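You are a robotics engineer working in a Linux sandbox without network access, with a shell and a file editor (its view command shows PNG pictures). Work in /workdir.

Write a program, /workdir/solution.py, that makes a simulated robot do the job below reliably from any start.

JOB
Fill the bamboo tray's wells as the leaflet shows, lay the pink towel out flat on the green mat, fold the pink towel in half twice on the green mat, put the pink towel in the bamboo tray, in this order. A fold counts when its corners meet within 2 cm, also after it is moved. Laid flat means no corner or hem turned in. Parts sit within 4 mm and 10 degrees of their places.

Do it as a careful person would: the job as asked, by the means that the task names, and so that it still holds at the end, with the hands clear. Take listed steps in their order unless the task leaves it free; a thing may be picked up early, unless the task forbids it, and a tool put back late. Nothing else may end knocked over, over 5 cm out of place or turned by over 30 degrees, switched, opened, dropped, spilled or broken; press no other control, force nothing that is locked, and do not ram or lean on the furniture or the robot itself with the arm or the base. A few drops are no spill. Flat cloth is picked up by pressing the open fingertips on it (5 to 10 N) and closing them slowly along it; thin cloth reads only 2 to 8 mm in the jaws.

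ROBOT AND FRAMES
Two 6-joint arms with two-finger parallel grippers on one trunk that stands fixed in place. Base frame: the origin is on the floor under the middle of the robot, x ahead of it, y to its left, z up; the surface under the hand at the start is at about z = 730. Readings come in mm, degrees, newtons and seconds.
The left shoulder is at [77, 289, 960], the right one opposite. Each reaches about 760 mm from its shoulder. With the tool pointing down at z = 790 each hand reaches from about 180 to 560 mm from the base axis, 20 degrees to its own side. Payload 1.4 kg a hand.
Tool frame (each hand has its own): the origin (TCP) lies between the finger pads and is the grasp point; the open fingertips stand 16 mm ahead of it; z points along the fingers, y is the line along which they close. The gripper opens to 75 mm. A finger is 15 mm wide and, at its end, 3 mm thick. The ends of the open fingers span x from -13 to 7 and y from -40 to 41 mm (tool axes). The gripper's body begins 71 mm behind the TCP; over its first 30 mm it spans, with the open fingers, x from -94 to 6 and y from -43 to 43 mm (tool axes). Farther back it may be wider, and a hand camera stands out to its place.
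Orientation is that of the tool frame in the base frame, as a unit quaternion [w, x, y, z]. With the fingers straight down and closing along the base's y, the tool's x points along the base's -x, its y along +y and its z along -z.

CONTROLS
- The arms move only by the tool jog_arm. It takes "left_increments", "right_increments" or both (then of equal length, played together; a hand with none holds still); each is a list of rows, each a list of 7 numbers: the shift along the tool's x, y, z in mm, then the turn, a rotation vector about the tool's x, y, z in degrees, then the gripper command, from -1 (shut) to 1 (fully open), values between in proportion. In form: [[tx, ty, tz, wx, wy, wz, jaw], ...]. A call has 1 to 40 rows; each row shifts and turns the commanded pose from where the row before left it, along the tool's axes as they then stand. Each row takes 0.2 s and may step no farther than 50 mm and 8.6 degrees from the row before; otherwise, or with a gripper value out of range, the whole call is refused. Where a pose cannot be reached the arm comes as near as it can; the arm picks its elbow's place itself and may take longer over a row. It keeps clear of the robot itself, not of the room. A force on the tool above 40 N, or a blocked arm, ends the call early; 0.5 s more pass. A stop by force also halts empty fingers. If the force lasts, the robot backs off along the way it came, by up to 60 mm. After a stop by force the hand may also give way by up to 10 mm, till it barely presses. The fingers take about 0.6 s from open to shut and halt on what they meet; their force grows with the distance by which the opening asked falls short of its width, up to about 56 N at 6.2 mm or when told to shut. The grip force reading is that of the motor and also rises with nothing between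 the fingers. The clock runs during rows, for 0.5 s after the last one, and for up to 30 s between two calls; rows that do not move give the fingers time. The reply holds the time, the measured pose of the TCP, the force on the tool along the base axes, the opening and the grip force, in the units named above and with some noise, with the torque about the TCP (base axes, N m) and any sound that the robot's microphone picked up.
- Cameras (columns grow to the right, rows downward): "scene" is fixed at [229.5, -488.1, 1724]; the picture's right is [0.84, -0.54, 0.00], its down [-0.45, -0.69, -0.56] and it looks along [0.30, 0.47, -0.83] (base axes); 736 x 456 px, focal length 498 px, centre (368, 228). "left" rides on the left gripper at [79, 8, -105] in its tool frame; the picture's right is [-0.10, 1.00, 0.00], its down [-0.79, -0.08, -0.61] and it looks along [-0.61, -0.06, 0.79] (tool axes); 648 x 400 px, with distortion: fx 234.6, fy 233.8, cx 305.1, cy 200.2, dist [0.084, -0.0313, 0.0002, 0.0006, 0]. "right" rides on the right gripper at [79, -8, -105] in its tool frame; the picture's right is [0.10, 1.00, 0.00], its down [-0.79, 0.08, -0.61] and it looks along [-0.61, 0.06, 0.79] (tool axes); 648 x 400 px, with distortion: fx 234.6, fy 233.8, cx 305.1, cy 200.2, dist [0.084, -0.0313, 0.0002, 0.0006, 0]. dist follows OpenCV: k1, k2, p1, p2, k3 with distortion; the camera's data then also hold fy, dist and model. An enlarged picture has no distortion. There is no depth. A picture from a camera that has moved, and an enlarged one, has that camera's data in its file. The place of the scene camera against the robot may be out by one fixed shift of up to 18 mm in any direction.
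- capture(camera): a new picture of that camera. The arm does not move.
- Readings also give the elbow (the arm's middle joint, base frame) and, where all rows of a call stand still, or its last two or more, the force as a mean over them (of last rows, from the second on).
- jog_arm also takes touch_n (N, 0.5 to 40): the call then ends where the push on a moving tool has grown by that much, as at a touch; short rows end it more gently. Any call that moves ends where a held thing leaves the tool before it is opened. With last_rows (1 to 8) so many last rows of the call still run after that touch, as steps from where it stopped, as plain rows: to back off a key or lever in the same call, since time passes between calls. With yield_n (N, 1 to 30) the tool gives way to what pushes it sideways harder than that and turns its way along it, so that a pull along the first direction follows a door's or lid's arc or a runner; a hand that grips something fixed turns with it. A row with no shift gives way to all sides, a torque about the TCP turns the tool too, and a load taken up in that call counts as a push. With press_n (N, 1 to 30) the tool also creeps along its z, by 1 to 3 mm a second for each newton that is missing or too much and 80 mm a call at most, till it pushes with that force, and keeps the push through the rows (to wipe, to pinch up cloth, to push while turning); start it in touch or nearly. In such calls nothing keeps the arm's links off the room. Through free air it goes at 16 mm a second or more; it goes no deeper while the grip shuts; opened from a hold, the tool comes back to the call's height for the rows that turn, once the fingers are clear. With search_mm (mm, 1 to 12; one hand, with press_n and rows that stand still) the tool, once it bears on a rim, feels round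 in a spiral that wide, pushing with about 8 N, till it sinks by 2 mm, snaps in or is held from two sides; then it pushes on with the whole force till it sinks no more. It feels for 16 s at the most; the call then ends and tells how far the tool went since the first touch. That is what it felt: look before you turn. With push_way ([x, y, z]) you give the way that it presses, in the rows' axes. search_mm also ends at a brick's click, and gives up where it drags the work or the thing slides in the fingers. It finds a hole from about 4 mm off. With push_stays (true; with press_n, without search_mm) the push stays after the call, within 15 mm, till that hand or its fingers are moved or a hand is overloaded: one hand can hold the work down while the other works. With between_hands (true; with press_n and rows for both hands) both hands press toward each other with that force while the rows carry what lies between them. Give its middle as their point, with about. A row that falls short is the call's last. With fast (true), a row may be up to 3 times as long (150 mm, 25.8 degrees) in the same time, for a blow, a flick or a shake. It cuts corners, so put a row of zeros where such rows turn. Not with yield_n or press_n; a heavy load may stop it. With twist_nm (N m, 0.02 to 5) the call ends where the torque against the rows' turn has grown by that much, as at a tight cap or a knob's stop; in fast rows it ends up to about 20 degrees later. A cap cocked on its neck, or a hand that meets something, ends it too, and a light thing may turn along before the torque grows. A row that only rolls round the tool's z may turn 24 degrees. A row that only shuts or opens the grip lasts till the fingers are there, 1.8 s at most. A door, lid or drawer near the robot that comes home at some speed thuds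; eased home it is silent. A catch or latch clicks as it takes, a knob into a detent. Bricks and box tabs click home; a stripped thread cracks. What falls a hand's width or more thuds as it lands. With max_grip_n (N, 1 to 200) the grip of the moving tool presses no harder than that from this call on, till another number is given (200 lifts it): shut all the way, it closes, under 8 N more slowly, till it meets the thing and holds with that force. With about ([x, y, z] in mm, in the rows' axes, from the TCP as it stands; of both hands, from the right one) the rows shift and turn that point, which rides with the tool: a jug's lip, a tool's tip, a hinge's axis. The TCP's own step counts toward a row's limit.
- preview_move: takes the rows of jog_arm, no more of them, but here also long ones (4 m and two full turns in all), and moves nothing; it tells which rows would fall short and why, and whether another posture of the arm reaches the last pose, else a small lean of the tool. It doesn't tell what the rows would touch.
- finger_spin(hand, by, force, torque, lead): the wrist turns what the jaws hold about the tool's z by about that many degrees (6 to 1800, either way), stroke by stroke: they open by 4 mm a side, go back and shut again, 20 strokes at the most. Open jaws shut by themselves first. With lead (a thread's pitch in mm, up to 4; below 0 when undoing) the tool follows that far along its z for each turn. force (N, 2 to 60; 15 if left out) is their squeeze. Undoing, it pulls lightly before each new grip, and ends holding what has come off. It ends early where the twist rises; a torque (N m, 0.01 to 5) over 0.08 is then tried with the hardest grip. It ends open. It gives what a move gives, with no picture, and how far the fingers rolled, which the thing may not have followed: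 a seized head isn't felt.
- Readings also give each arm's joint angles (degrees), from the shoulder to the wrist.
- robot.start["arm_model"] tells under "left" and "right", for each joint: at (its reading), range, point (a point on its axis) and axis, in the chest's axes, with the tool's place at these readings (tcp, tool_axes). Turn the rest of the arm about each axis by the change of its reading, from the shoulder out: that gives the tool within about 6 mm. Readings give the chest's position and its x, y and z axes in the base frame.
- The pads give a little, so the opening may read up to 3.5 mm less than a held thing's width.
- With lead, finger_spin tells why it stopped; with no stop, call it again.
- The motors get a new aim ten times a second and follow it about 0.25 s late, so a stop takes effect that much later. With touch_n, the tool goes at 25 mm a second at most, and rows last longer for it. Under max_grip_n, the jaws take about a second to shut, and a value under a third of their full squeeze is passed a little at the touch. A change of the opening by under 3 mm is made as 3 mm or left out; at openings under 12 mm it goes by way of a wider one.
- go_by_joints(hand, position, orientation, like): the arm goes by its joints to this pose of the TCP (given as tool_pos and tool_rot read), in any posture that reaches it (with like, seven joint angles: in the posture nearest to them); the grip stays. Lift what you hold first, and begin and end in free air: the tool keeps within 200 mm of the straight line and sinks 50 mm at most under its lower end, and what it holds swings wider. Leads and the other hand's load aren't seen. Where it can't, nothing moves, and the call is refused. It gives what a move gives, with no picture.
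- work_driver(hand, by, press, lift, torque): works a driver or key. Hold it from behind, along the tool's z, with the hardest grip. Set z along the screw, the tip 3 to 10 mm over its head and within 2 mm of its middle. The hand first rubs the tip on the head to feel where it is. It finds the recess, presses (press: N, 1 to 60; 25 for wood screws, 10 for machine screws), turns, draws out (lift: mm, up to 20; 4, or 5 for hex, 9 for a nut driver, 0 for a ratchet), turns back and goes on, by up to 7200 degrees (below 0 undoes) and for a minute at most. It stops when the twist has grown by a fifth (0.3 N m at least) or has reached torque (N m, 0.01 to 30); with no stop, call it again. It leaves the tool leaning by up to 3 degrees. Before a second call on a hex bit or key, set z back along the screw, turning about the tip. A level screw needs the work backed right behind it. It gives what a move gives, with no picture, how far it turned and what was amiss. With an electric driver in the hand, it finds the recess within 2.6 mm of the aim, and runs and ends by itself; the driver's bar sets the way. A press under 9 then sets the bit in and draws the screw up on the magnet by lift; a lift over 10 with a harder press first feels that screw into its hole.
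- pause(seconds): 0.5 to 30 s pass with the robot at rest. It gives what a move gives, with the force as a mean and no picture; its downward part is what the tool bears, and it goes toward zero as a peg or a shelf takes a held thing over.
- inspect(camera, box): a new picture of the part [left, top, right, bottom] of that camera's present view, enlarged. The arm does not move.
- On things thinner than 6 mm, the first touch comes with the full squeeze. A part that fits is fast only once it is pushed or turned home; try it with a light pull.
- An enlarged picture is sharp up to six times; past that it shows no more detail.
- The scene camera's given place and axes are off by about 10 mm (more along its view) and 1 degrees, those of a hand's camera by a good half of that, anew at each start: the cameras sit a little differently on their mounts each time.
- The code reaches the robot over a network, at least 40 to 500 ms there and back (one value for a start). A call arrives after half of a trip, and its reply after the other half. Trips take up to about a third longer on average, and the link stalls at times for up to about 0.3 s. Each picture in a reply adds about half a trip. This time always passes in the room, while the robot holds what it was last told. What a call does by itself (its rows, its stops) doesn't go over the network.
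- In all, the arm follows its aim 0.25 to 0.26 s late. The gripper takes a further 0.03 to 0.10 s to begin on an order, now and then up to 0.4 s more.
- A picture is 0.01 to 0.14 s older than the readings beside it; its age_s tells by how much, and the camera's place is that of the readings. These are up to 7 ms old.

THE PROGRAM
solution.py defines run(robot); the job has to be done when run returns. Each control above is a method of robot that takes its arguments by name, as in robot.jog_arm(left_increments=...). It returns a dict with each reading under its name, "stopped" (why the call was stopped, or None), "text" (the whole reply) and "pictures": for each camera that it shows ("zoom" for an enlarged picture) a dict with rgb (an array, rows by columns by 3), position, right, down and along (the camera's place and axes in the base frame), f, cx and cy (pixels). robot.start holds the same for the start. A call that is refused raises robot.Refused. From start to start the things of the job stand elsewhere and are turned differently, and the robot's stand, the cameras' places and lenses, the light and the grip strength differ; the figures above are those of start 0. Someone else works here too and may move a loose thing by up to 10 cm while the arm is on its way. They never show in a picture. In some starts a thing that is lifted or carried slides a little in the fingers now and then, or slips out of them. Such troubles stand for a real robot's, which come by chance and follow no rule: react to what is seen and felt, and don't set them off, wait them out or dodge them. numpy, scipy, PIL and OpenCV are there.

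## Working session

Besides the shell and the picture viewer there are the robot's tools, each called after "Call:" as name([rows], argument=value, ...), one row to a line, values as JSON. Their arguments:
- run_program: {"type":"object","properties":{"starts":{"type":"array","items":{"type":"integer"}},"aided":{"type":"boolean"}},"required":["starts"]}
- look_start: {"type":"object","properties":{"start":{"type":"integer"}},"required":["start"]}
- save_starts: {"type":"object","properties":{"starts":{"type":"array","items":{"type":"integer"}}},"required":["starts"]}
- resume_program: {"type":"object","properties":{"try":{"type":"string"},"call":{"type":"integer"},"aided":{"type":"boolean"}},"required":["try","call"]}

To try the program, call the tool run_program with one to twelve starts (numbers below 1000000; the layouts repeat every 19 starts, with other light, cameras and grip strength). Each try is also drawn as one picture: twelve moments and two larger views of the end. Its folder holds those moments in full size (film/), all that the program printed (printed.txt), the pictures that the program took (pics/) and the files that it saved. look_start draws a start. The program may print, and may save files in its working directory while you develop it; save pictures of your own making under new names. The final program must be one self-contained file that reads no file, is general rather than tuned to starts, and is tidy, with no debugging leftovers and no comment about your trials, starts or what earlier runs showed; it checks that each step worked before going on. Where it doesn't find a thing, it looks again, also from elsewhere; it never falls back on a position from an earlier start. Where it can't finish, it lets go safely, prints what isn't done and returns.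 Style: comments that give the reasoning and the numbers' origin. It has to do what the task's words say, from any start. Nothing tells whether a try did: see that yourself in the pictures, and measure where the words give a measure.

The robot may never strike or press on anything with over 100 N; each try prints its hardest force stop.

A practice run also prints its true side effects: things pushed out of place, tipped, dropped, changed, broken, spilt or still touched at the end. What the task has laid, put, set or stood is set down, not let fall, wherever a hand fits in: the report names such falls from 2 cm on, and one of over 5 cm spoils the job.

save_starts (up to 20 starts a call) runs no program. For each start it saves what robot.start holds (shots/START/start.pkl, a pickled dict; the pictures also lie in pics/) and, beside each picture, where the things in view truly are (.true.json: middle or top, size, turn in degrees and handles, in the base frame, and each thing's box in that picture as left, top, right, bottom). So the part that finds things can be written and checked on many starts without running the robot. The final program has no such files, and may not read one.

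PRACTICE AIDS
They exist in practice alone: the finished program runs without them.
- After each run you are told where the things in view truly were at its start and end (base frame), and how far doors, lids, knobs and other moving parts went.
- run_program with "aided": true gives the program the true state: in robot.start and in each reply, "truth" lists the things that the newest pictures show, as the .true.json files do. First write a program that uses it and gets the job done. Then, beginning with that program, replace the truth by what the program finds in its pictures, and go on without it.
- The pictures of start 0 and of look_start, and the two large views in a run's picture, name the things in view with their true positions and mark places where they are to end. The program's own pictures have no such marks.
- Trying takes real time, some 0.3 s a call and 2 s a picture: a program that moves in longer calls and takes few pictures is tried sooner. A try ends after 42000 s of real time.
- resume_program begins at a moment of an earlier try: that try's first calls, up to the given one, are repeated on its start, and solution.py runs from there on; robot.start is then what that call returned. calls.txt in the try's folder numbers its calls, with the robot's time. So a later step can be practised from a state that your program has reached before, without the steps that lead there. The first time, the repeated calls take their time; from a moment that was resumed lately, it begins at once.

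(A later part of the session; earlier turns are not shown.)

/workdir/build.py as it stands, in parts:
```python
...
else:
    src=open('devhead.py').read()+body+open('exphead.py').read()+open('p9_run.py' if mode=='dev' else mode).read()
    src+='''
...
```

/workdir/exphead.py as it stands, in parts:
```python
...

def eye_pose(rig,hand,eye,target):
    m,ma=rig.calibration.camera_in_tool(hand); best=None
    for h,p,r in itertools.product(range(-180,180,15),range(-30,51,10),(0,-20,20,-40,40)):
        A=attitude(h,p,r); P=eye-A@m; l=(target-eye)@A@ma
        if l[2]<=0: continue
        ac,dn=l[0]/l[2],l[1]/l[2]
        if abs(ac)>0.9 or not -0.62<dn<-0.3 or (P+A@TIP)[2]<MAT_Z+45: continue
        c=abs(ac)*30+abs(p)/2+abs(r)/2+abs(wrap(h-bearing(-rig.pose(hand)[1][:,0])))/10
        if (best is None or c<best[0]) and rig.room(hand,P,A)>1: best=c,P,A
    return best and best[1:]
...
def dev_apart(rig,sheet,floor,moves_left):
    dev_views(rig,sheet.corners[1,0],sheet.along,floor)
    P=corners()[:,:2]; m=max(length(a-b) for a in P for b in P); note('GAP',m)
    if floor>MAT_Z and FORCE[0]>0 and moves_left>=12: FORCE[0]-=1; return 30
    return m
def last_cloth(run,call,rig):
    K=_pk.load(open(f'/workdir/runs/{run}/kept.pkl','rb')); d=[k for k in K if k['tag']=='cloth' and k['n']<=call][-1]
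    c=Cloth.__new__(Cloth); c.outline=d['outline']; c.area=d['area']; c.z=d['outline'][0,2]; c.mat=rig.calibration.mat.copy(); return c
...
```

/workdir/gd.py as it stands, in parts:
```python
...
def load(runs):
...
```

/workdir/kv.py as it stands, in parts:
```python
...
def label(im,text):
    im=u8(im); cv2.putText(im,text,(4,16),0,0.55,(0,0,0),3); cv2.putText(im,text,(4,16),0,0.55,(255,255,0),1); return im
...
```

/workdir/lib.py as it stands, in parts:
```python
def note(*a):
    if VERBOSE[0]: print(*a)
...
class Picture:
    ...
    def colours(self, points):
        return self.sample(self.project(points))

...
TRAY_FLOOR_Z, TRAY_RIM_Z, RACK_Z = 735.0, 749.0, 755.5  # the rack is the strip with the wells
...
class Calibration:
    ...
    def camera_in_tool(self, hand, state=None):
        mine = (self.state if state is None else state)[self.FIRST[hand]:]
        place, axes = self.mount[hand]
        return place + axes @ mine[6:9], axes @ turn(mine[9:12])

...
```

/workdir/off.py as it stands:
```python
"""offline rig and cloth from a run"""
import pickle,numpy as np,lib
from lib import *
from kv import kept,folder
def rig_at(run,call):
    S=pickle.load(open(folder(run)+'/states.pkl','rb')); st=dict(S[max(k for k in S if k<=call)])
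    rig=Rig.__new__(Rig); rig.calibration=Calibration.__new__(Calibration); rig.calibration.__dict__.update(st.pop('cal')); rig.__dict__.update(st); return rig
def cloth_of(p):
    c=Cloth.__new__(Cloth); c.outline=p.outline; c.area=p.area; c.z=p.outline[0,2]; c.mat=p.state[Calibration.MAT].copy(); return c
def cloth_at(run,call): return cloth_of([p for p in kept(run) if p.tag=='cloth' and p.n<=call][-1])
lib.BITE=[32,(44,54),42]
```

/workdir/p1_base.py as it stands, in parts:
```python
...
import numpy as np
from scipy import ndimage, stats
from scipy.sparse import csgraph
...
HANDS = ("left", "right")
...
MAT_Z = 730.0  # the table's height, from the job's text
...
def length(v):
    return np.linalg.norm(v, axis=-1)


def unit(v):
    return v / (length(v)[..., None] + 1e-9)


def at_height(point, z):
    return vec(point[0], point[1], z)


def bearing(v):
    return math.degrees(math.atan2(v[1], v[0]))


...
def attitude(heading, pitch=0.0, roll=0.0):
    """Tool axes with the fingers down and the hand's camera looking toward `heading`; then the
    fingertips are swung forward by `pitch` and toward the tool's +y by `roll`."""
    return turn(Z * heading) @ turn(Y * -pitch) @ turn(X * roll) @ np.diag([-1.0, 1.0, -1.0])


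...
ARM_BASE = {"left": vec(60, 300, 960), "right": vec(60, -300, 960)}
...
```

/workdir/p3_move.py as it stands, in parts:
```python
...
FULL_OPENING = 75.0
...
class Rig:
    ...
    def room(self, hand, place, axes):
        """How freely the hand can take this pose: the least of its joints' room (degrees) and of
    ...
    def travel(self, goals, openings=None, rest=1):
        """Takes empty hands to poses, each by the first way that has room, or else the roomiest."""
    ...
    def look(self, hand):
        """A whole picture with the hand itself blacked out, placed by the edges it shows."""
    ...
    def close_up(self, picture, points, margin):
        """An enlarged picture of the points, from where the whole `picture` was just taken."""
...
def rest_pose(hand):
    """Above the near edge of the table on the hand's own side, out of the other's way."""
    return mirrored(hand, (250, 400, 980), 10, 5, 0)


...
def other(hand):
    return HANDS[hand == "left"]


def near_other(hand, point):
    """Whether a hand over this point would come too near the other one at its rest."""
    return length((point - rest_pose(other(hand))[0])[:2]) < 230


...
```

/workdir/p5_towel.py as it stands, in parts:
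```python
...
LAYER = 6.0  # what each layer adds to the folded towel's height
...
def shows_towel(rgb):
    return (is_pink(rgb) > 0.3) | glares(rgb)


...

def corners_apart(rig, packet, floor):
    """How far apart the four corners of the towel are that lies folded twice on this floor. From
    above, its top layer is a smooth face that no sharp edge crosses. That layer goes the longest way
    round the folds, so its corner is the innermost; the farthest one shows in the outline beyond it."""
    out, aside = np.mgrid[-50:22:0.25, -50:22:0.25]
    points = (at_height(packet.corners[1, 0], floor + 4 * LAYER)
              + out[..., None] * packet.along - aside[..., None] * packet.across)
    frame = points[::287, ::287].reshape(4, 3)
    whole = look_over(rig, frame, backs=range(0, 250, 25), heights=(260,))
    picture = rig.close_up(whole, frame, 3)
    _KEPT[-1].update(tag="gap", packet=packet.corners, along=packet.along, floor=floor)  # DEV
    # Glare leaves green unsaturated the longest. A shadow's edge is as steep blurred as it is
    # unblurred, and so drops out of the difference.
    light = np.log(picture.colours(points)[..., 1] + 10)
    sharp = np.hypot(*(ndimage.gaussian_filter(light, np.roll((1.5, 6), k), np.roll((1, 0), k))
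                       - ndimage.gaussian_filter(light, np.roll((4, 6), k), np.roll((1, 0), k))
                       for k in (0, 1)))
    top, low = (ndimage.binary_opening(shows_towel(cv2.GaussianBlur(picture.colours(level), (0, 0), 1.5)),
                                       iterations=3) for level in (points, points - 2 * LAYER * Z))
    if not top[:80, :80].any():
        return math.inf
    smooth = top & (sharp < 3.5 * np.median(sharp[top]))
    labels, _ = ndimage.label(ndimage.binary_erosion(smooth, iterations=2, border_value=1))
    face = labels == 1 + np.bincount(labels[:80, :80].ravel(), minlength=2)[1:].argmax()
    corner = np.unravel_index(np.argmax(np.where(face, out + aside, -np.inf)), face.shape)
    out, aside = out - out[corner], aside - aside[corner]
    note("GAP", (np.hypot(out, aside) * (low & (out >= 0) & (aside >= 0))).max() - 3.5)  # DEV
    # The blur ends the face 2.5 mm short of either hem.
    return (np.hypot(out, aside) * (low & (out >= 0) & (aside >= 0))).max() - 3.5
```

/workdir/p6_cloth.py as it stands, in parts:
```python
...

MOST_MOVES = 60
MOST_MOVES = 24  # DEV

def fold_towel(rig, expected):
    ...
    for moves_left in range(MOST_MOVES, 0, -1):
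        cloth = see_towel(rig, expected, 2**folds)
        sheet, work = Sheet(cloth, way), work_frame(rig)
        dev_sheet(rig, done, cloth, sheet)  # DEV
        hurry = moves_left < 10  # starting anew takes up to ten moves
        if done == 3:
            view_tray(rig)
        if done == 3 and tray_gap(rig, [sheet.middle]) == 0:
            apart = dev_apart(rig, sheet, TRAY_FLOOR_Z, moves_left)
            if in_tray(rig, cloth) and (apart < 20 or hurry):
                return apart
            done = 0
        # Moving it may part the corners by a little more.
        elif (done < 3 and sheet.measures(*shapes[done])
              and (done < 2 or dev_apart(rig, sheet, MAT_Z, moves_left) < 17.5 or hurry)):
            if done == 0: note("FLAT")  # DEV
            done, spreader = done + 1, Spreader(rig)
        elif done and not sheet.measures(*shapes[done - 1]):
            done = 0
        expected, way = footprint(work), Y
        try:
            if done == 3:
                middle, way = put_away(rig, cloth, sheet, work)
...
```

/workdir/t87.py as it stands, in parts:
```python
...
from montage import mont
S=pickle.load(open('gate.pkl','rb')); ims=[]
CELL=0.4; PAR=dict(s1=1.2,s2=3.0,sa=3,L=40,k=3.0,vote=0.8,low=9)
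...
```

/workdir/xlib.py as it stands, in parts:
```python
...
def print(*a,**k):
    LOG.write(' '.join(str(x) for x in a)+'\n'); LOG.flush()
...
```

View /workdir/v/a.png

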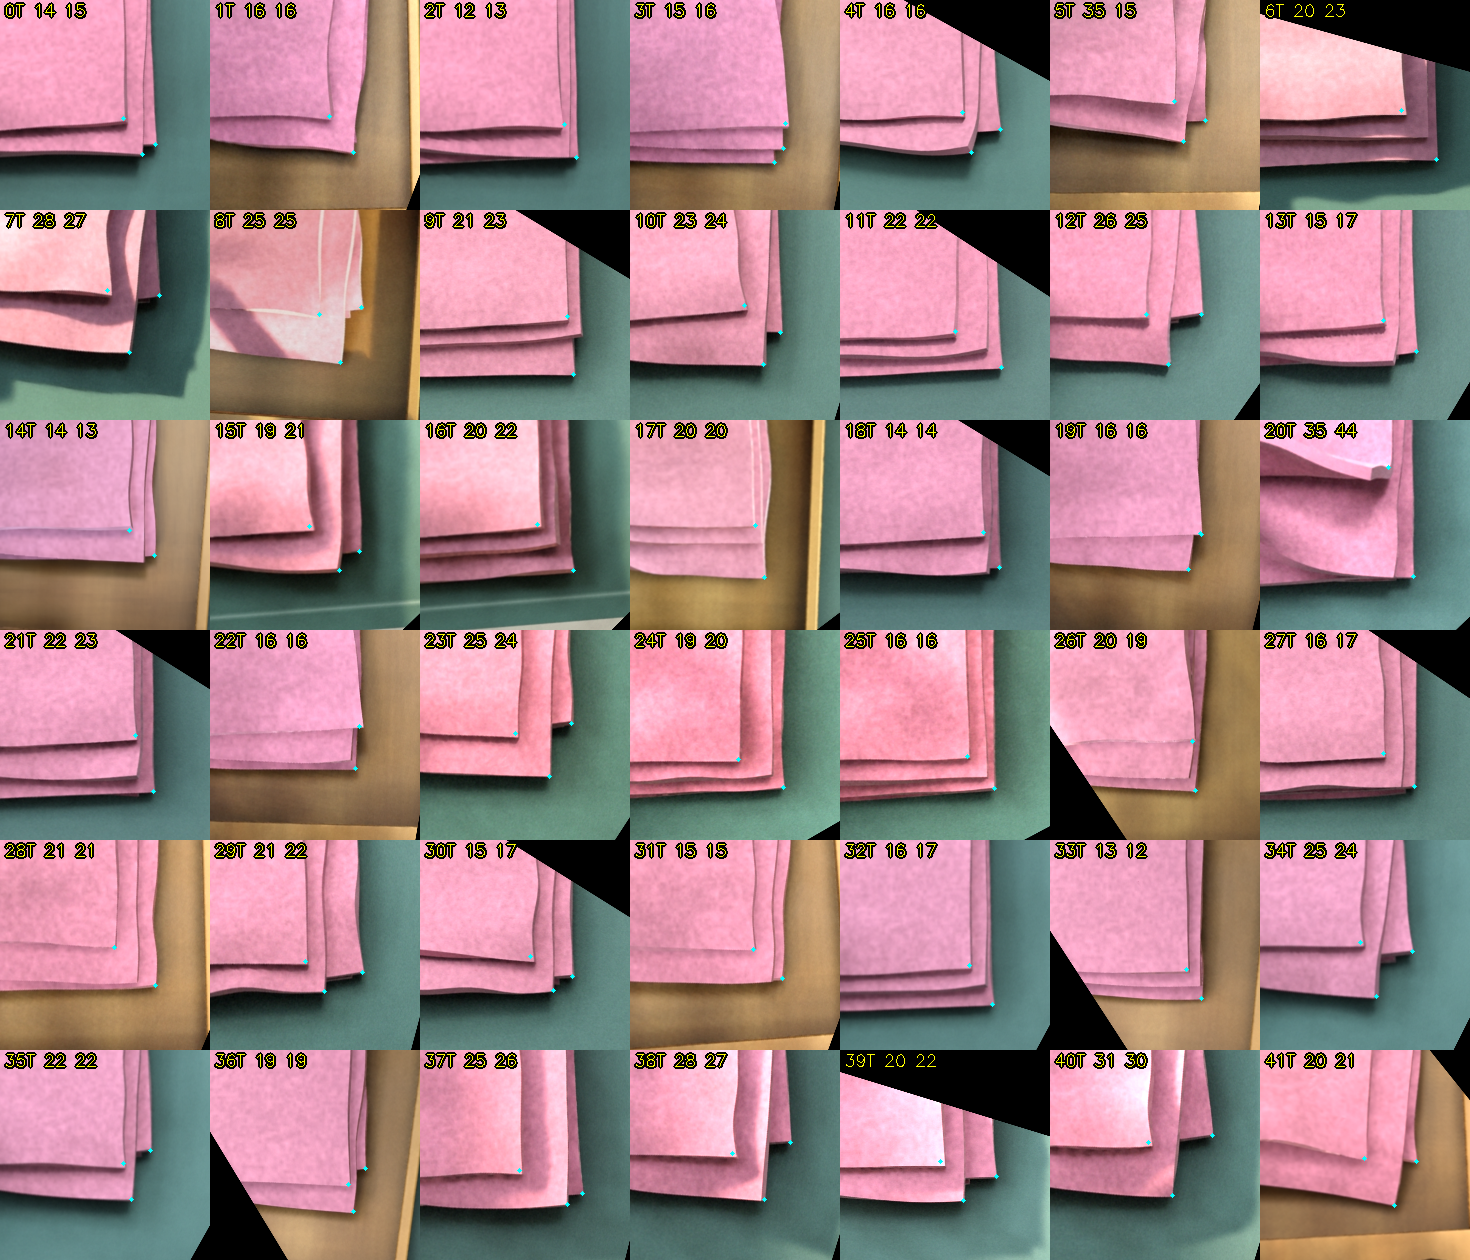

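```bash
cd /workdir; python - <<'E'
s=open('p5_towel.py').read()
i=s.index('def corners_apart')
s=s[:i]+'''def find_top_corner(picture, points, cell):
    """The corner of a packet's top layer, among a grid of points whose rows and columns run out
    toward its two hemmed sides. It is the innermost point from which a sharp edge runs back along
    both for 16 mm. None if there is none."""
    rgb = picture.colours(points)
    light = np.log(rgb[..., 1] + 10)  # glare leaves green unsaturated the longest
    cloth = (shows_towel(cv2.GaussianBlur(rgb, (0, 0), 1))
             & ndimage.binary_erosion(rgb.max(-1) > 1, iterations=8, border_value=1))
    if not cloth.any():
        return None
    arms, back = [], np.arange(round(16 / cell))
    for image, inside in ((light, cloth), (light.T, cloth.T)):
        # A shadow's edge is as steep blurred as it is unblurred, and so drops out of the difference.
        step = np.subtract(*(ndimage.gaussian_filter(image, (blur, 3), (1, 0)) for blur in (1.2, 3)))
        # A point votes fully where its step is three standard deviations of the weave's mottle.
        votes = np.clip(step / (4.5 * np.median(abs(step[inside])) + 1e-6), -1, 1) * np.roll(inside, 4, 0)
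        lines = np.zeros((17, 2 * len(back) + 1, 2 * len(back) + 1))
        for line, slope in zip(lines, np.linspace(-0.3, 0.3, len(lines))):
            line[len(back) + np.int32(np.round(slope * back)), len(back) - back] = 1 / len(back)
        arms.append(np.max([abs(cv2.filter2D(votes, -1, line, borderType=cv2.BORDER_CONSTANT))
                            for line in lines], 0))
    found = np.minimum(arms[0], arms[1].T) > 0.8
    if not found.any():
        return None
    innermost = points[found][np.argmin(np.add(*np.nonzero(found)))]
    return points[found][length(points[found] - innermost) < 4.5].mean(0)


def corners_apart(rig, packet, floor):
    """How far apart the corners of the towel are that lies folded twice on this floor, to about
    1.5 mm. The top layer goes the longest way round the folds, so its corner is the innermost; the
    others are where the outline comes to a point. Seen from a little outside, the hems stand out."""
    outward = unit(packet.along - packet.across)
    middle = at_height(packet.corners[1, 0] - 8 * outward, floor + 4 * LAYER)
    out, aside = np.mgrid[-56:28:0.4, -56:28:0.4]
    points = middle + out[..., None] * packet.along - aside[..., None] * packet.across
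    for away, up in ((30, 220), (50, 190), (0, 250), (75, 215)):
        whole = look_from(rig, middle + away * outward + up * Z, middle - 10 * outward)
        if whole is None:
            continue
        picture = rig.close_up(whole, points[::len(points) - 1, ::len(points) - 1].reshape(4, 3), 3)
        _KEPT[-1].update(tag="zT", along=packet.along, floor=floor, corner=middle)  # DEV
        top = find_top_corner(picture, points, 0.4)
        if top is None:
            continue
        # The layers that stick out lie about two layers lower.
        beside, beyond = np.mgrid[-34:34:0.4, -25:50:0.25]
        rays = top - 2 * LAYER * Z + beside[..., None] * np.cross(outward, Z) + beyond[..., None] * outward
        cloth = ndimage.binary_opening(shows_towel(cv2.GaussianBlur(picture.colours(rays), (0, 0), 1.5)),
                                       np.ones((3, 3)))
        labels = ndimage.label(cloth)[0]
        ends = ((labels == labels[len(labels) // 2, 40]) * np.arange(labels.shape[1])).max(1)
        tips = signal.find_peaks(0.25 * ends, prominence=1)[0]
        corners = np.vstack([top, rays[tips, ends[tips]]])[:, :2]
        note("GAP", length(corners[:, None] - corners).max(), "true", dev_true_gap(), away, whole.hand)  # DEV
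        return length(corners[:, None] - corners).max()
    return math.inf
'''
open('p5_towel.py','w').write(s)
s=open('p1_base.py').read().replace('from scipy import ndimage, stats','from scipy import ndimage, signal, stats'); open('p1_base.py','w').write(s)
s=open('p3_move.py').read()
s+='''

def look_from(rig, eye, target):
    """Takes an empty hand's camera to `eye`, turned so that the target shows ahead of the fingers,
    and gives the picture. None if neither hand can."""
    options = []
    for hand in HANDS:
        mount, mount_axes = rig.calibration.camera_in_tool(hand)
        for swing, pitch, roll in itertools.product(range(-105, 106, 15), range(-30, 51, 10), range(-40, 41, 20)):
            axes = attitude(bearing(target - ARM_BASE[hand]) + swing, pitch, roll)
            pose = eye - axes @ mount, axes
            across, down, along = (target - eye) @ axes @ mount_axes
            if (abs(across) < 0.9 * along and -0.62 * along < down < -0.3 * along
                    and not near_other(hand, pose[0]) and rig.room(hand, *pose) > 1):
                options.append((30 * abs(across / along) - 60 * down / along + (abs(pitch) + abs(roll)) / 4
                                + abs(swing) / 10 + length(pose[0] - rig.pose(hand)[0]) / 40, hand, pose))
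    if not options:
        return None
    _, hand, pose = min(options, key=lambda option: option[0])
    rig.travel({hand: pose, other(hand): rest_pose(other(hand))}, {hand: FULL_OPENING}, rest=2)
    return rig.look(hand)
'''
open('p3_move.py','w').write(s)
s=open('p6_cloth.py').read()
s=s.replace("apart = dev_apart(rig, sheet, TRAY_FLOOR_Z, moves_left)","apart = corners_apart(rig, sheet, TRAY_FLOOR_Z)").replace("(apart < 20 or hurry)","(apart < MOST_APART or hurry)")
s=s.replace('''        # Moving it may part the corners by a little more.
''','').replace("dev_apart(rig, sheet, MAT_Z, moves_left) < 17.5 or hurry","hurry or corners_apart(rig, sheet, MAT_Z) < MOST_APART")
s=s.replace("MOST_MOVES = 60\n","MOST_APART = 19  # the job's 2 cm, less what the measure may be out\nMOST_MOVES = 60\n")
open('p6_cloth.py','w').write(s)
s=open('exphead.py').read()
i=s.index('def eye_pose'); j=s.index('def last_cloth')
s=s[:i]+'''def dev_true_gap():
    if not _D['truth']: return None
    P=corners()[:,:2]; return max(length(a-b) for a in P for b in P)
'''+s[j:]
open('exphead.py','w').write(s)
E
python build.py dev; cat > t89.py <<'E'
import pickle,time,lib
from off import *
S=pickle.load(open('gate.pkl','rb')); E=[]; lib._KEPT=[{}]; lib.dev_true_gap=lambda:0; V=[]
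for s in S:
    rig=rig_at(s['run'].replace('_','_start'),s['n']-4)
    class P: pass
    pk=P(); pk.along=s['along']; pk.across=np.cross(pk.along,Z); pk.corners=np.zeros((2,2,3))+s['corner']+8*unit(pk.along-pk.across)
    def trav(goals,*a,**k): h=list(goals)[0]; V.append((h[0],(goals[h][0][2]-730).round()))
    rig.travel=trav; rig.look=lambda h:s['zT']; rig.close_up=lambda *a:s['zT']
    t=time.time(); E.append(corners_apart(rig,pk,s['floor'])-s['max'])
print(time.time()-t,np.round(E,1).tolist(),V,len(V))
E
python t89.py; python qs.py 105
```

```text
0.11163949966430664 [1.5, 0.5, 0.8, 0.6, -0.5, -20.1, 3.2, -1.3, 0.3, 1.5, 1.0, 0.2, 0.4, 1.6, -0.8, 1.9, 2.5, -0.4, -0.2, -0.1, 8.9, 0.5, -0.7, -0.5, 0.9, 0.0, -1.5, 0.7, 0.5, 1.1, 1.9, -0.1, 1.3, -0.9, -1.7, 0.0, -0.1, 1.1, -0.8, 1.4, -0.2, 0.4] [('l', np.float64(134.0)), ('r', np.float64(121.0)), ('l', np.float64(134.0)), ('r', np.float64(106.0)), ('l', np.float64(130.0)), ('r', np.float64(135.0)), ('l', np.float64(121.0)), ('l', np.float64(122.0)), ('r', np.float64(128.0)), ('l', np.float64(142.0)), ('l', np.float64(141.0)), ('l', np.float64(125.0)), ('l', np.float64(126.0)), ('l', np.float64(126.0)), ('r', np.float64(125.0)), ('l', np.float64(131.0)), ('l', np.float64(131.0)), ('r', np.float64(137.0)), ('l', np.float64(133.0)), ('r', np.float64(135.0)), ('l', np.float64(134.0)), ('l', np.float64(134.0)), ('r', np.float64(135.0)), ('l', np.float64(132.0)), ('l', np.float64(132.0)), ('l', np.float64(132.0)), ('r', np.float64(132.0)), ('l', np.float64(128.0)), ('r', np.float64(132.0)), ('l', np.float64(128.0)), ('l', np.float64(128.0)), ('r', np.float64(132.0)), ('l', np.float64(134.0)), ('r', np.float64(120.0)), ('l', np.float64(134.0)), ('l', np.float64(134.0)), ('r', np.float64(120.0)), ('l', np.float64(122.0)), ('l',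 np.float64(123.0)), ('l', np.float64(123.0)), ('l', np.float64(123.0)), ('l', np.float64(128.0))] 42
5_78 36 T 65 Oslip 39 H 50 O 83 I 113* |F 2,-11 1,-12 d12 |U 1,-11 5,-6 -8,-1 m14 g13.9 |B 1,-11 5,-6 -12,-3 m18 |T 4,-11 9,-10 -5,-3 m16 g15.7 ||undo3.8 41 I 60 64 O 111 O 115* |F 2,-7 7,-2 d9 |U 1,-7 2,-4 -10,-1 m12 g12.2 |B 0,-7 1,-5 -12,-4 m13 |T 8,-2 2,-6 -6,-8 m15 g15.2
5_79 31 T 70 O 115* |F 1,-10 6,-7 d18 |U 1,-10 -4,4 10,3 m16 g15.8 |B 1,-9 -9,-1 9,1 m19 |T 21,-18 34,-9 21,-8 m35 g35.2 ||undo3.7 45 48 48 H 52 O 76 I 93 I 97 I 101 100 I 101 I 106 H 38 I 42 Oslip 35 T 35 H 48 I 105 O
5_80 33 T 59 O 109 O 113* |F 1,-12 3,-9 d10 |U 0,-12 -9,-10 -18,-2 m20 g20.1 ||undo3.8 54 Islip ! 85 I(27,100)slip 55 H 66 O 83 O(27,100) 80 I 106 O 114* |F -1,-6 5,-6 d30 |U -1,-5 23,9 0,14 m28 g27.8 |B -2,-6 22,5 -2,10 m27 |T 20,3 -4,-5 4,10 m25 g24.7
5_81 33 T 61 O(50,27) 114* |F 3,-10 5,-7 d14 |U 4,-9 -11,-14 -17,-9 m21 g21.0 ||undo2.3 25 T 49 O 77 O(100,100) 62 O(100,27) 74 H 52 O 72 O(100,100) 67 H 63 H 64 H 48 H 54 O 77 I 86 I(27,100) 98 O 100 I 114* |F -1,-9 -1,-14 d19 |U -2,-12 12,-5 -10,0 m23 g22.6
5_82 33 T 59 I 57 H 62 H 41 I 45 I(100,100) 39 H 46 H 60 H 45 I 77 I(100,100) 68 H 56 56 O 68 I 73 70 H 38 H 30 H 33 H 54 O 79 I 112* |F 1,-23 0,-10 d18 |U -1,-11 23,5 2,19 m30
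5_83 30 T 65 O 116* |F 2,-8 6,-14 d11 |U 2,-7 -5,-1 -11,11 m22 g22.2 ||undo3.5 55 I 114* |F 2,-7 -3,-13 d18 |U 19,3 -2,-12 2,9 m26 g25.8 ||undo3.5 43 44 I 68 O 114* |F -2,-9 5,-8 d9 |U -2,-9 3,0 -12,2 m15 g15.1 |B -3,-10 2,-2 -18,-3 m19 |T 7,-6 11,-2 -2,3 m14 g13.6
5_84 35 T 64 O 114* Islip 63 H 63 H 62 H 49 H 49 O 89 H 59 O 115* |F 3,-10 -4,14 d17 |U 2,-10 10,-1 -7,7 m19 g19.2 ||undo3.6 55 I 114* |F 4,-7 1,-10 d17 |U 1,-10 -10,-5 -16,0 m20 g19.7 |B 0,-10 -11,-6 -19,-3 m20 |T 13,-8 0,-7 -7,-5 m20 g20.4
5_85 30 T 56 O 114* |F 2,-7 5,-4 d12 |U 1,-6 4,-1 -10,-2 m14 g14.0 |B 1,-7 3,-3 -15,-4 m18 |T 12,-8 13,-10 -2,-15 m16 g16.4 ||undo4.8 52 I 62 O 114* |F 0,-9 3,-6 d10 |U 0,-8 0,0 -34,2 m35 g35.4 ||undo3.7 52 I 67 I 107 O 114* |F -2,-8 1,-3 d8 |U -2,-7 -7,-2 -22,-3 m22 g22.2 |B -2,-8 -8,-3 -23,-3 m24 |T 8,-2 5,-1 -8,-6 m16 g16.5
5_87 36 T 64 Oslip 35 H 33 H 43 O 68 I 114* |F 1,-5 5,-17 d23 |U 0,-4 23,6 6,17 m25 g25.1 ||undo3.8 42 I 78 O(27,50) 112 I 113* |F 3,-13 2,-10 d11 |U 2,-10 -3,-6 -10,5 m19 g19.2 ||undo3.8 45 I 86 O(27,50) 114* |F 1,-5 5,-9 d13 |U 1,-6 -4,-3 -12,3 m16 g15.8 |B 1,-6 -5,-3 -22,-2 m24 |T 13,-3 8,0 -7,-3 m20 g20.0
5_88 33 T 59 H 52 I 76 O 115* |F 1,-8 -1,-5 d6 |U -2,-5 -2,0 -14,6 m16 g16.3 |B -2,-5 -2,0 -18,3 m19 |T 4,-4 2,3 -10,11 m21 g20.5 ||undo3.8 49 I 78 O 113* |F 2,-10 -1,-6 d14 |U -1,-6 7,10 -4,15 m21 g21.2 ||undo4.8 53 I 60 O 64 I 71 O 71 I 112* |F -2,-7 0,-10 d13 |U -2,-7 4,1 -8,7 m15 g15.2 |B -2,-6 3,1 -11,4 m14 |T 5,-6 7,-2 -6,4 m15 g14.9
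5_90 32 T 62 O 115* |F 4,-7 7,-6 d13 |U 4,-7 -3,-5 -10,2 m16 g16.1 |B 3,-8 -4,-4 -14,-1 m18 |T -12,6 -4,0 -9,4 m13 g13.0 ||undo3.6 43 I(27,75) 62 O 115* |F 3,-6 -1,-8 d16 |U -3,-9 16,7 -4,10 m25 g25.5 ||undo3.6 41 I 78 O(27,50) 116* |F -2,-6 5,-6 d22 |U -1,-5 20,2 7,5 m22 g22.5 |B -2,-5 19,0 7,2 m22 |T -1,-5 18,-3 8,0 m19 g19.2
5_96 31 T 63 O 117* |F -5,18 2,-12 d12 |U 2,-12 8,-5 -5,11 m25 g24.7 ||undo3.8 47 I 98 ! 102 O 115* |F -1,15 2,-12 d26 |U 1,-12 26,-1 8,9 m28 g27.7 ||undo3.8 49 I 113* |F -1,-13 6,-10 d15 |U -2,-13 8,1 -5,7 m20 g20.2 ||undo2.4 49 I 114* |F 5,-6 -1,-18 d22 |U -4,-16 22,1 3,7 m31 g30.8 |B -3,-16 21,1 0,4 m30 |T 2,-11 20,-2 3,8 m20 g20.1
```

```bash
cd /workdir; cat cm.py; grep -n -E "SHEET|PAIR|SHAKE|TOW |SPREAD|SLIP|TROUBLE" runs/105_start82/log.txt | cut -c1-150 | head -70
```

```text
"""cm.py cols scale run:sel ... -> v/b.png"""
import subprocess,cv2,numpy as np,sys
ims=[]
for a in sys.argv[3:]:
    r,sel=a.split(':')
    if '-' in sel: lo,hi=map(int,sel.split('-')); sel=','.join(map(str,range(lo,hi+1)))
    subprocess.run(['python','cv.py',r,sys.argv[1],sys.argv[2],sel]); ims.append(cv2.imread('v/b.png'))
w=max(i.shape[1] for i in ims)
cv2.imwrite('v/b.png',np.vstack([np.pad(i,((0,0),(0,w-i.shape[1]),(0,0))) for i in ims]))
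219:#169 204s SHEET 0 area 33 L [180. 229.] W [154. 187.] gaps [17. 18. 15. 18.] wav 25.1 mid [597. 136.] dir 169
221:#169 204s TOW right [480.   96.1 730. ] [ 376.8 -174.3  730. ] -6.0
241:#186 242s SHEET 0 area 59 L [260. 388.] W [152. 239.] gaps [ 1.  1.  8. 13.] wav 22.0 mid [468. -14.] dir 45
243:#186 242s PAIR 15.3 [656.7  18.4 735. ] [ 352.3 -202.3  735. ] True [inf, 0.0] (27, 27)
244:#186 242s PAIR -42.9 [447.3 166.8 735. ] [ 352.3 -202.3  735. ] False [0.0, 0.0] (27, 27)
266:#203 269s SPREAD False 326.0 (27, 27)
279:#213 293s SHEET 0 area 57 L [398. 191.] W [243. 237.] gaps [ 2.  5.  8. 20.] wav 30.8 mid [446. 137.] dir 87
281:#213 293s SHAKE [339.6 -32.7 730. ] False [381.1 -94.1 730. ] [463.3 376.4 730. ]
306:#233 334s SHEET 0 area 62 L [446. 397.] W [ 72. 138.] gaps [27. 19. 24.  5.] wav 31.3 mid [428. 111.] dir 72
308:#233 334s SHAKE [463.6 317.5 730. ] False [381. -94. 730.] [463.1 376.5 730. ]
333:#253 378s SHEET 0 area 41 L [443. 346.] W [91. 94.] gaps [10.  4. 31.  3.] wav 23.8 mid [423. 100.] dir 84
335:#253 378s PAIR 26.3 [419.9 291.8 735. ] [ 373.4 -115.9  735. ] False [0.0, 0.0] (27, 27)
369:#280 420s SPREAD False 326.0 (27, 27)
384:#292 451s SHEET 0 area 45 L [471. 371.] W [ 77. 104.] gaps [41. 18. 57. 14.] wav 28.7 mid [337. 168.] dir 88
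386:#292 451s PAIR -49.6 [332.7 355.9 735. ] [334.2 -42.5 735. ] False [0.0, 0.0] (100, 100)
433:#330 516s SPREAD False 326.0 (100, 100)
451:#345 543s SHEET 0 area 39 L [395. 389.] W [  2. 164.] gaps [53. 51. 40.  4.] wav 27.0 mid [353. 118.] dir 78
453:#345 543s SHAKE [460.8 283.9 730. ] True [381.  -94.1 730. ] [463.  376.4 730. ]
476:#363 582s SHEET 0 area 46 L [320. 395.] W [137. 143.] gaps [24. 28.  8. 33.] wav 20.6 mid [390. 103.] dir 97
478:#363 582s SHAKE [397.6 285.5 730. ] True [380.9 -94.1 730. ] [462.9 376.5 730. ]
521:#397 654s SHEET 0 area 60 L [345. 358.] W [120. 153.] gaps [ 9. 10.  5. 17.] wav 21.8 mid [393. 137.] dir 73
523:#397 654s SHAKE [377.7 334.9 730. ] False [380.9 -94.1 730. ] [462.7 376.5 730. ]
550:#419 696s SHEET 0 area 45 L [395. 339.] W [ 87. 167.] gaps [22. 10. 41. 15.] wav 30.1 mid [406.  96.] dir 79
552:#419 696s PAIR -59.5 [404.3 285.2 735. ] [329.  -60.3 735. ] False [0.0, 0.0] (27, 27)
575:#437 730s SPREAD False 326.0 (27, 27)
588:#447 759s SHEET 0 area 77 L [400. 294.] W [283. 207.] gaps [22.  0. 13.  2.] wav 26.5 mid [449. 151.] dir 93
590:#447 759s PAIR -46.4 [347.1 341.8 735. ] [338.8 -33.9 735. ] False [0.0, 0.0] (100, 100)
612:#464 792s SPREAD False 326.0 (100, 100)
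628:#477 818s SHEET 0 area 68 L [303. 212.] W [252. 200.] gaps [6. 2. 4. 2.] wav 22.6 mid [481. 125.] dir 98
630:#477 818s PAIR -61.8 [442.1 319.7 735. ] [627.8  25.8 735. ] True [0.0, inf] (27, 27)
631:#477 818s SHAKE [431.8 300.3 730. ] True [380.8 -94.  730. ] [462.5 376.6 730. ]
658:#499 861s SHEET 0 area 56 L [305. 387.] W [162. 115.] gaps [ 2. 17.  3. 23.] wav 27.4 mid [405.  98.] dir 68
660:#499 861s PAIR -74.5 [520.3 182.7 735. ] [ 371.7 -115.4  735. ] True [0.0, 0.0] (27, 27)
700:#532 929s SHEET 0 area 56 L [280. 387.] W [187. 118.] gaps [ 3. 16.  5. 28.] wav 28.5 mid [422. 117.] dir 67
702:#532 929s PAIR -73.8 [540.3 198.6 735. ] [ 395.3 -101.9  735. ] True [0.0, 0.0] (27, 27)
745:#566 987s SPREAD True 326.0 (27, 27)
758:#576 1012s SHEET 0 area 68 L [375. 424.] W [ 85. 262.] gaps [36. 29.  4.  1.] wav 25.4 mid [514. 124.] dir 111
760:#576 1012s PAIR -25.2 [360.5 204.7 735. ] [605.  -32.2 735. ] False [0.0, 15.0] (27, 27)
782:#593 1043s SPREAD False 326.0 (27, 27)
795:#603 1068s SHEET 0 area 73 L [339. 452.] W [ 67. 238.] gaps [ 0. 52.  3.  1.] wav 21.4 mid [386. 131.] dir 69
797:#603 1068s PAIR -48.1 [322.2 295.7 735. ] [374.6 -48.3 735. ] False [0.0, 0.0] (27, 100)
798:#603 1068s PAIR -74.9 [609.9 190.4 735. ] [374.6 -48.3 735. ] True [10.0, 0.0] (27, 27)
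841:#639 1144s SHEET 0 area 70 L [354. 378.] W [ 60. 246.] gaps [13. 14.  1.  0.] wav 20.1 mid [431. 141.] dir 69
843:#639 1144s SHAKE [380.7 287.7 730. ] False [380.8 -94.1 730. ] [462.8 376.4 730. ]
865:#658 1178s SHEET 0 area 38 L [234. 222.] W [226. 134.] gaps [40.  7. 15. 15.] wav 22.6 mid [431. 325.] dir 88
867:#658 1178s SHAKE [494.5 434.2 730. ] True [380.8 -94.1 730. ] [462.8 376.4 730. ]
894:#680 1226s SHEET 0 area 30 L [242. 218.] W [126.  79.] gaps [ 5. 22. 17. 19.] wav 27.6 mid [362.  12.] dir 82
896:#680 1226s SHAKE [294.5  56.9 730. ] False [380.7 -94.1 730. ] [462.6 376.4 730. ]
941:#716 1305s SHEET 0 area 33 L [208. 162.] W [191. 169.] gaps [14.  2.  4. 18.] wav 30.9 mid [422. -33.] dir 32
943:#716 1305s SHAKE [301.2 -33.6 730. ] False [380.6 -94.  730. ] [462.4 376.6 730. ]
968:#736 1349s SHEET 0 area 54 L [334. 448.] W [181.  97.] gaps [12. 37. 14.  4.] wav 43.6 mid [419. 114.] dir 61
970:#736 1349s PAIR 4.0 [555.6 263.5 735. ] [ 390.5 -100.1  735. ] True [0.0, 0.0] (27, 27)
971:#736 1349s PAIR -10.7 [499.8 309.4 735. ] [272.2  56.8 735. ] False [0.0, 0.0] (27, 27)
972:#736 1349s PAIR -59.0 [499.8 309.4 735. ] [ 390.5 -100.1  735. ] True [0.0, 0.0] (27, 27)
1016:#771 1405s SPREAD True 326.0 (27, 27)
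1029:#781 1435s SHEET 0 area 79 L [336. 484.] W [102. 296.] gaps [ 3. 13.  1. 25.] wav 18.8 mid [533. 148.] dir 101
1031:#781 1435s PAIR 0.8 [360.6 270.6 735. ] [587.6 -72.  735. ] False [0.0, 15.0] (27, 27)
1032:#781 1435s PAIR -40.8 [639.2 340.4 735. ] [643.3 -41.9 735. ] True [5.0, inf] (100, 100)
1033:#781 1435s PAIR -53.0 [603.5 397.  735. ] [643.3 -41.9 735. ] True [10.0, inf] (100, 100)
1055:#798 1472s SPREAD False 326.0 (27, 27)
1068:#808 1497s SHEET 0 area 112 L [401. 417.] W [273. 276.] gaps [5. 2. 6. 2.] wav 2.8 mid [465. 151.] dir 90
1105:#835 1550s SHEET 1 area 60 L [414. 408.] W [147. 145.] gaps [3. 3. 2. 2.] wav 2.6 mid [441. 148.] dir 89
```

```bash
cd /workdir; cat cv.py; python cm.py 7 0.36 105_start82:0-20 105_start84:0-6
```

```text
"""cloth views: cv.py runs [cols] [scale] [max]"""
from kv import *
from lib import *
ims=[]
for r in sys.argv[1].split(','):
    K=kept(r); n=0
    for i,p in enumerate(K):
        if p.tag!='cloth': continue
        n+=1
        if len(sys.argv)>4 and str(n) not in sys.argv[4].split(','): continue
        mid=(p.outline.max(0)+p.outline.min(0))/2; pl=Plan(mid[:2]-(210,270),mid[:2]+(210,270),1); im=pl.view(p,735)
        if K[i-2].tag=='look':
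            o=pl.view(K[i-2],735); m=im.max(-1)<6; im[m]=o[m]
        im=u8(im); px=lambda q:np.int32((q[...,:2]-pl.low)[...,::-1])
        cv2.polylines(im,[px(p.outline)],True,(255,255,0))
        for t in p.tips: cv2.line(im,px(t[0]),px(t[0]+20*t[1]),(0,0,255),2)
        C=tr(p,'pink towel','own_corners')
        im=u8(im[::-1,::-1]); f=lambda q:(np.array([540,420])-px(q)).tolist()
        if C is not None:
            C=C+at_height(p.state[36:39],0)-at_height(tr(p,'green mat','top'),0)
            for k,q in enumerate(C): cv2.circle(im,f(q),3,(255,0,0),-1); cv2.putText(im,str(k),f(q),0,.7,(255,255,255),2)
        sc=float(sys.argv[3]) if len(sys.argv)>3 else .7
        ims.append(label(cv2.resize(im,None,fx=sc,fy=sc,interpolation=cv2.INTER_AREA),f'{r.split("start")[-1]} #{p.n} {p.area/1000:.0f}'))
save('b',mont(ims,int(sys.argv[2]) if len(sys.argv)>2 else 4))
```

View /workdir/v/b.png

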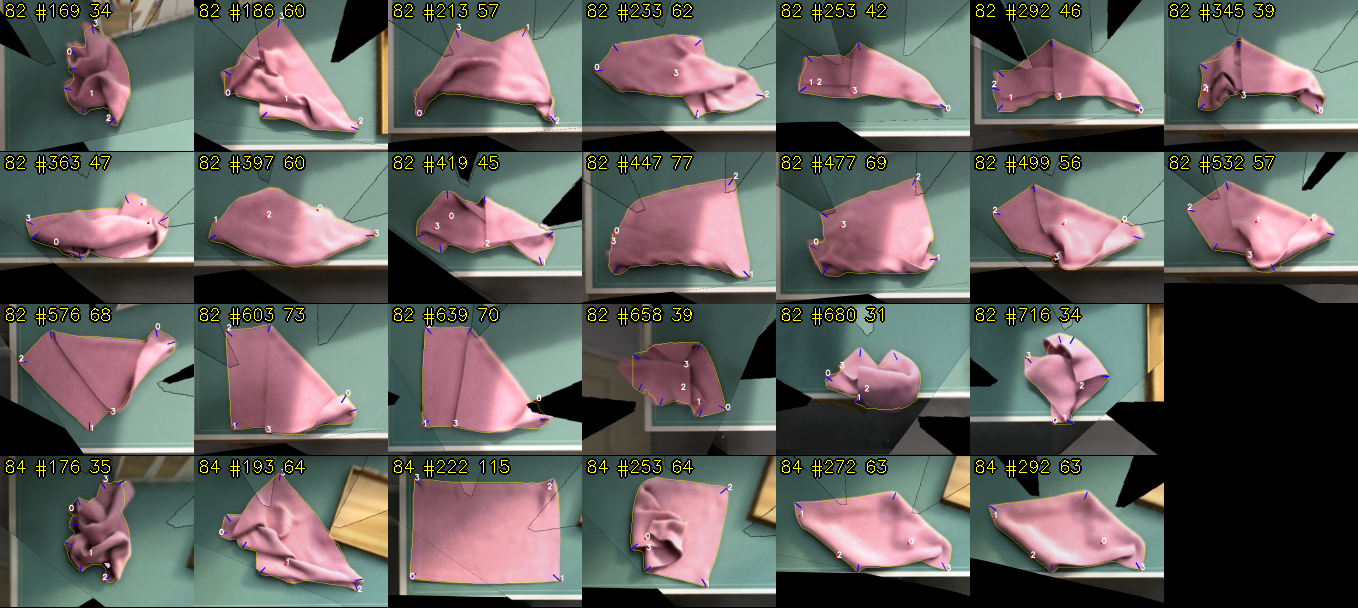

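```bash
cd /workdir; grep -v "  jog" runs/105_start84/log.txt | awk -F'[# ]' '$2>=215 && $2<=255' | cut -c1-190; grep -h -E "SHEET 0" runs/105_*/log.txt | awk '$6>=108' | cut -c1-130; grep -n -B3 -A3 "TROUBLE" runs/105_start80/log.txt | cut -c1-260
```

```text
#220 408s observe 1 [90 59  0] 199 7.6
#222 412s observe 1 [84 49  0] 140 2.9
#222 412s SHEET 0 area 114 L [413. 397.] W [276. 279.] gaps [2. 5. 3. 7.] wav 5.9 mid [444. 340.] dir 89
#222 412s TOWEL seen [[307, 543, 733], [301, 127, 733], [556, 161, 733], [581, 530, 734]] 0.98 top 753.0 sides [416, 257, 369, 274] [455, 490]
#222 412s FLAT
#222 412s PAIR 77.7 [309.3 544.7 735. ] [306.7 133.7 735. ] False [0.0, 0.0] (27, 27)
#222 412s PAIR 44.3 [582.7 531.4 735. ] [584.7 148.1 735. ] True [5.0, inf] (27, 27)
#225 417s observe 1 [107  54   0] 174 7.2
#225 417s shift [-1  2] 0.1 0.7
#230 428s PINCH left pressed [1.3 0.8 7. ] w 33.3  c0[-17.  22.   1.]
#232 430s PINCH left shut [4.4 3.2 7. ] w 3.6  c0[-15.   0.   1.]
#234 437s observe 1 [60 22  0] 99 8.4
#234 437s shift [-10  20] 1.6 0.7
#239 447s PINCH right pressed [3.2 3.  9.2] w 33.6  c1[-23. -18.   2.]
#241 455s PINCH right shut [4.7 5.8 9. ] w 2.7  c1[-22. -12.   2.]
#241 455s SPREAD False 326.0 (27, 27)
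#243 460s SLIPPED right
#251 482s observe 1 [88 64  0] 193 2.7
#253 486s observe 1 [150  64   0] 233 1.5
#253 486s SHEET 0 area 63 L [271. 240.] W [228. 187.] gaps [5. 6. 2. 4.] wav 23.8 mid [430. 266.] dir 171
#253 486s TOWEL seen [[399, 360, 757], [266, 193, 733], [535, 131, 733], [368, 357, 733]] 0.55 top 773.0 sides [214, 276, 281, 39] [267, 193]
#253 486s SHAKE [387.5 384.9 730. ] False [333.1  59.5 730. ] [416.7 529.8 730. ]
#297 504s SHEET 0 area 113 L [403. 417.] W [271. 272.] gaps [3. 1. 7. 3.] wav 2.6 mid [394. 143.] dir 87
#514 953s SHEET 0 area 111 L [416. 399.] W [266. 277.] gaps [ 0.  5.  2. 14.] wav 13.5 mid [418. 153.] dir 86
#543 1018s SHEET 0 area 115 L [421. 416.] W [274. 275.] gaps [3. 9. 2. 9.] wav 4.8 mid [418. 139.] dir 85
#220 352s SHEET 0 area 115 L [413. 416.] W [274. 277.] gaps [3. 1. 2. 8.] wav 2.5 mid [438. 138.] dir 88
#228 378s SHEET 0 area 109 L [354. 423.] W [270. 274.] gaps [2. 9. 2. 3.] wav 21.9 mid [423. 178.] dir 88
#257 444s SHEET 0 area 113 L [418. 401.] W [277. 277.] gaps [2. 6. 3. 4.] wav 3.0 mid [420. 198.] dir 89
#535 1074s SHEET 0 area 114 L [415. 403.] W [276. 274.] gaps [2. 3. 3. 5.] wav 2.2 mid [418. 197.] dir 89
#227 324s SHEET 0 area 114 L [408. 404.] W [277. 277.] gaps [2. 9. 1. 2.] wav 4.0 mid [448. 131.] dir 89
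#745 1378s SHEET 0 area 114 L [412. 411.] W [276. 276.] gaps [7. 3. 3. 4.] wav 2.8 mid [423. 123.] dir 91
#808 1497s SHEET 0 area 112 L [401. 417.] W [273. 276.] gaps [5. 2. 6. 2.] wav 2.8 mid [465. 151.] dir 90
#228 340s SHEET 0 area 116 L [414. 409.] W [279. 278.] gaps [3. 6. 1. 5.] wav 2.4 mid [431. 193.] dir 88
#338 566s SHEET 0 area 114 L [408. 418.] W [275. 276.] gaps [6. 1. 5. 3.] wav 2.2 mid [414. 192.] dir 92
#524 934s SHEET 0 area 114 L [419. 402.] W [274. 274.] gaps [1. 3. 4. 6.] wav 6.6 mid [432. 188.] dir 90
#222 412s SHEET 0 area 114 L [413. 397.] W [276. 279.] gaps [2. 5. 3. 7.] wav 5.9 mid [444. 340.] dir 89
#435 911s SHEET 0 area 115 L [416. 419.] W [275. 277.] gaps [ 3.  4.  4. 10.] wav 2.3 mid [440. 339.] dir 89
#561 1219s SHEET 0 area 114 L [407. 420.] W [278. 267.] gaps [6. 1. 3. 1.] wav 2.8 mid [425. 337.] dir 91
#219 327s SHEET 0 area 114 L [418. 406.] W [275. 275.] gaps [ 3.  3.  1. 11.] wav 5.6 mid [415. 149.] dir 85
#400 716s SHEET 0 area 114 L [420. 406.] W [277. 272.] gaps [2. 8. 3. 8.] wav 3.4 mid [417. 147.] dir 86
#566 1066s SHEET 0 area 114 L [419. 403.] W [277. 274.] gaps [3. 3. 2. 6.] wav 1.7 mid [416. 149.] dir 89
#368 638s SHEET 0 area 114 L [405. 419.] W [266. 275.] gaps [4. 1. 4. 4.] wav 6.2 mid [394. 167.] dir 96
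#506 905s SHEET 0 area 112 L [415. 389.] W [274. 270.] gaps [1. 7. 4. 2.] wav 20.1 mid [426. 134.] dir 87
#535 962s SHEET 0 area 113 L [404. 420.] W [277. 276.] gaps [6. 5. 8. 0.] wav 3.1 mid [391. 163.] dir 94
#695 1270s SHEET 0 area 114 L [416. 402.] W [273. 279.] gaps [1. 8. 1. 6.] wav 4.0 mid [421. 171.] dir 92
#285 451s SHEET 0 area 115 L [419. 405.] W [276. 276.] gaps [ 3.  8.  2. 11.] wav 4.0 mid [415. 146.] dir 89
#463 815s SHEET 0 area 113 L [418. 401.] W [268. 274.] gaps [3. 7. 1. 6.] wav 2.7 mid [420. 149.] dir 90
#686 1261s SHEET 0 area 112 L [405. 418.] W [267. 276.] gaps [6. 4. 6. 1.] wav 4.1 mid [396. 145.] dir 89
#225 384s SHEET 0 area 115 L [411. 412.] W [278. 280.] gaps [3. 7. 2. 6.] wav 3.2 mid [418. 173.] dir 84
#419 836s SHEET 0 area 115 L [425. 410.] W [275. 278.] gaps [2. 7. 1. 8.] wav 3.0 mid [411. 180.] dir 88
#560 1151s SHEET 0 area 116 L [419. 406.] W [280. 279.] gaps [2. 7. 5. 7.] wav 4.6 mid [413. 187.] dir 86
#227 397s SHEET 0 area 117 L [415. 418.] W [276. 280.] gaps [ 2.  5.  2. 10.] wav 3.4 mid [417. 202.] dir 87
#386 745s SHEET 0 area 115 L [425. 406.] W [277. 279.] gaps [1. 6. 5. 7.] wav 3.3 mid [418. 197.] dir 89
#500 979s SHEET 0 area 113 L [410. 412.] W [261. 275.] gaps [7. 0. 5. 3.] wav 7.0 mid [385. 198.] dir 87
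#613 1217s SHEET 0 area 114 L [409. 420.] W [270. 269.] gaps [4. 1. 3. 6.] wav 3.0 mid [397. 203.] dir 89
475-#361 670s   jog 25  l [285.5, 354.2, 758.7] F[-1.8, 0.0, 1.4] w3.2 g58.5 r [281.1, 25.9, 757.9] F[-1.5, -3.3, 1.7] w0.8 g58.3 
476-#361 670s SLIPPED right
477-#362 673s   jog 18  r [378.4, -122.1, 908.8] F[-4.5, 5.6, -3.0] w0.5 g58.1 ['stops so far: 1, the hardest at 45 N', 'stopped in row 10 (right hand): the force on the tool passed its limit at 45 N (the readings are from after the stop); the commanded pose i
478:#362 673s TROUBLE an arm was stopped on its way: stopped in row 10 (right hand): the force on the tool passed its limit at 45 N (the readings are from after the stop); the commanded pose is now the measured one
479-#363 675s   jog 3  l [314.6, 268.4, 762.0] F[0.3, -0.4, 0.9] w44.5 g0.0 r [381.3, -133.4, 904.7] F[0.4, 0.5, -0.9] w44.5 g0.0 ['stops so far: 1, the hardest at 45 N']
480-#364 677s   jog 8  l [311.8, 278.6, 822.9] F[-0.1, -1.1, -2.0] w44.5 g0.1 r [381.5, -144.0, 965.6] F[-1.6, -0.6, -1.7] w44.5 g0.2 ['stops so far: 1, the hardest at 45 N']
481-#365 679s   jog 5  l [309.8, 277.5, 897.4] F[0.4, 0.0, -1.5] w44.5 g0.1 r [381.6, -147.1, 1036.0] F[0.7, 0.4, -1.2] w44.5 g0.1 ['stops so far: 1, the hardest at 45 N']
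```

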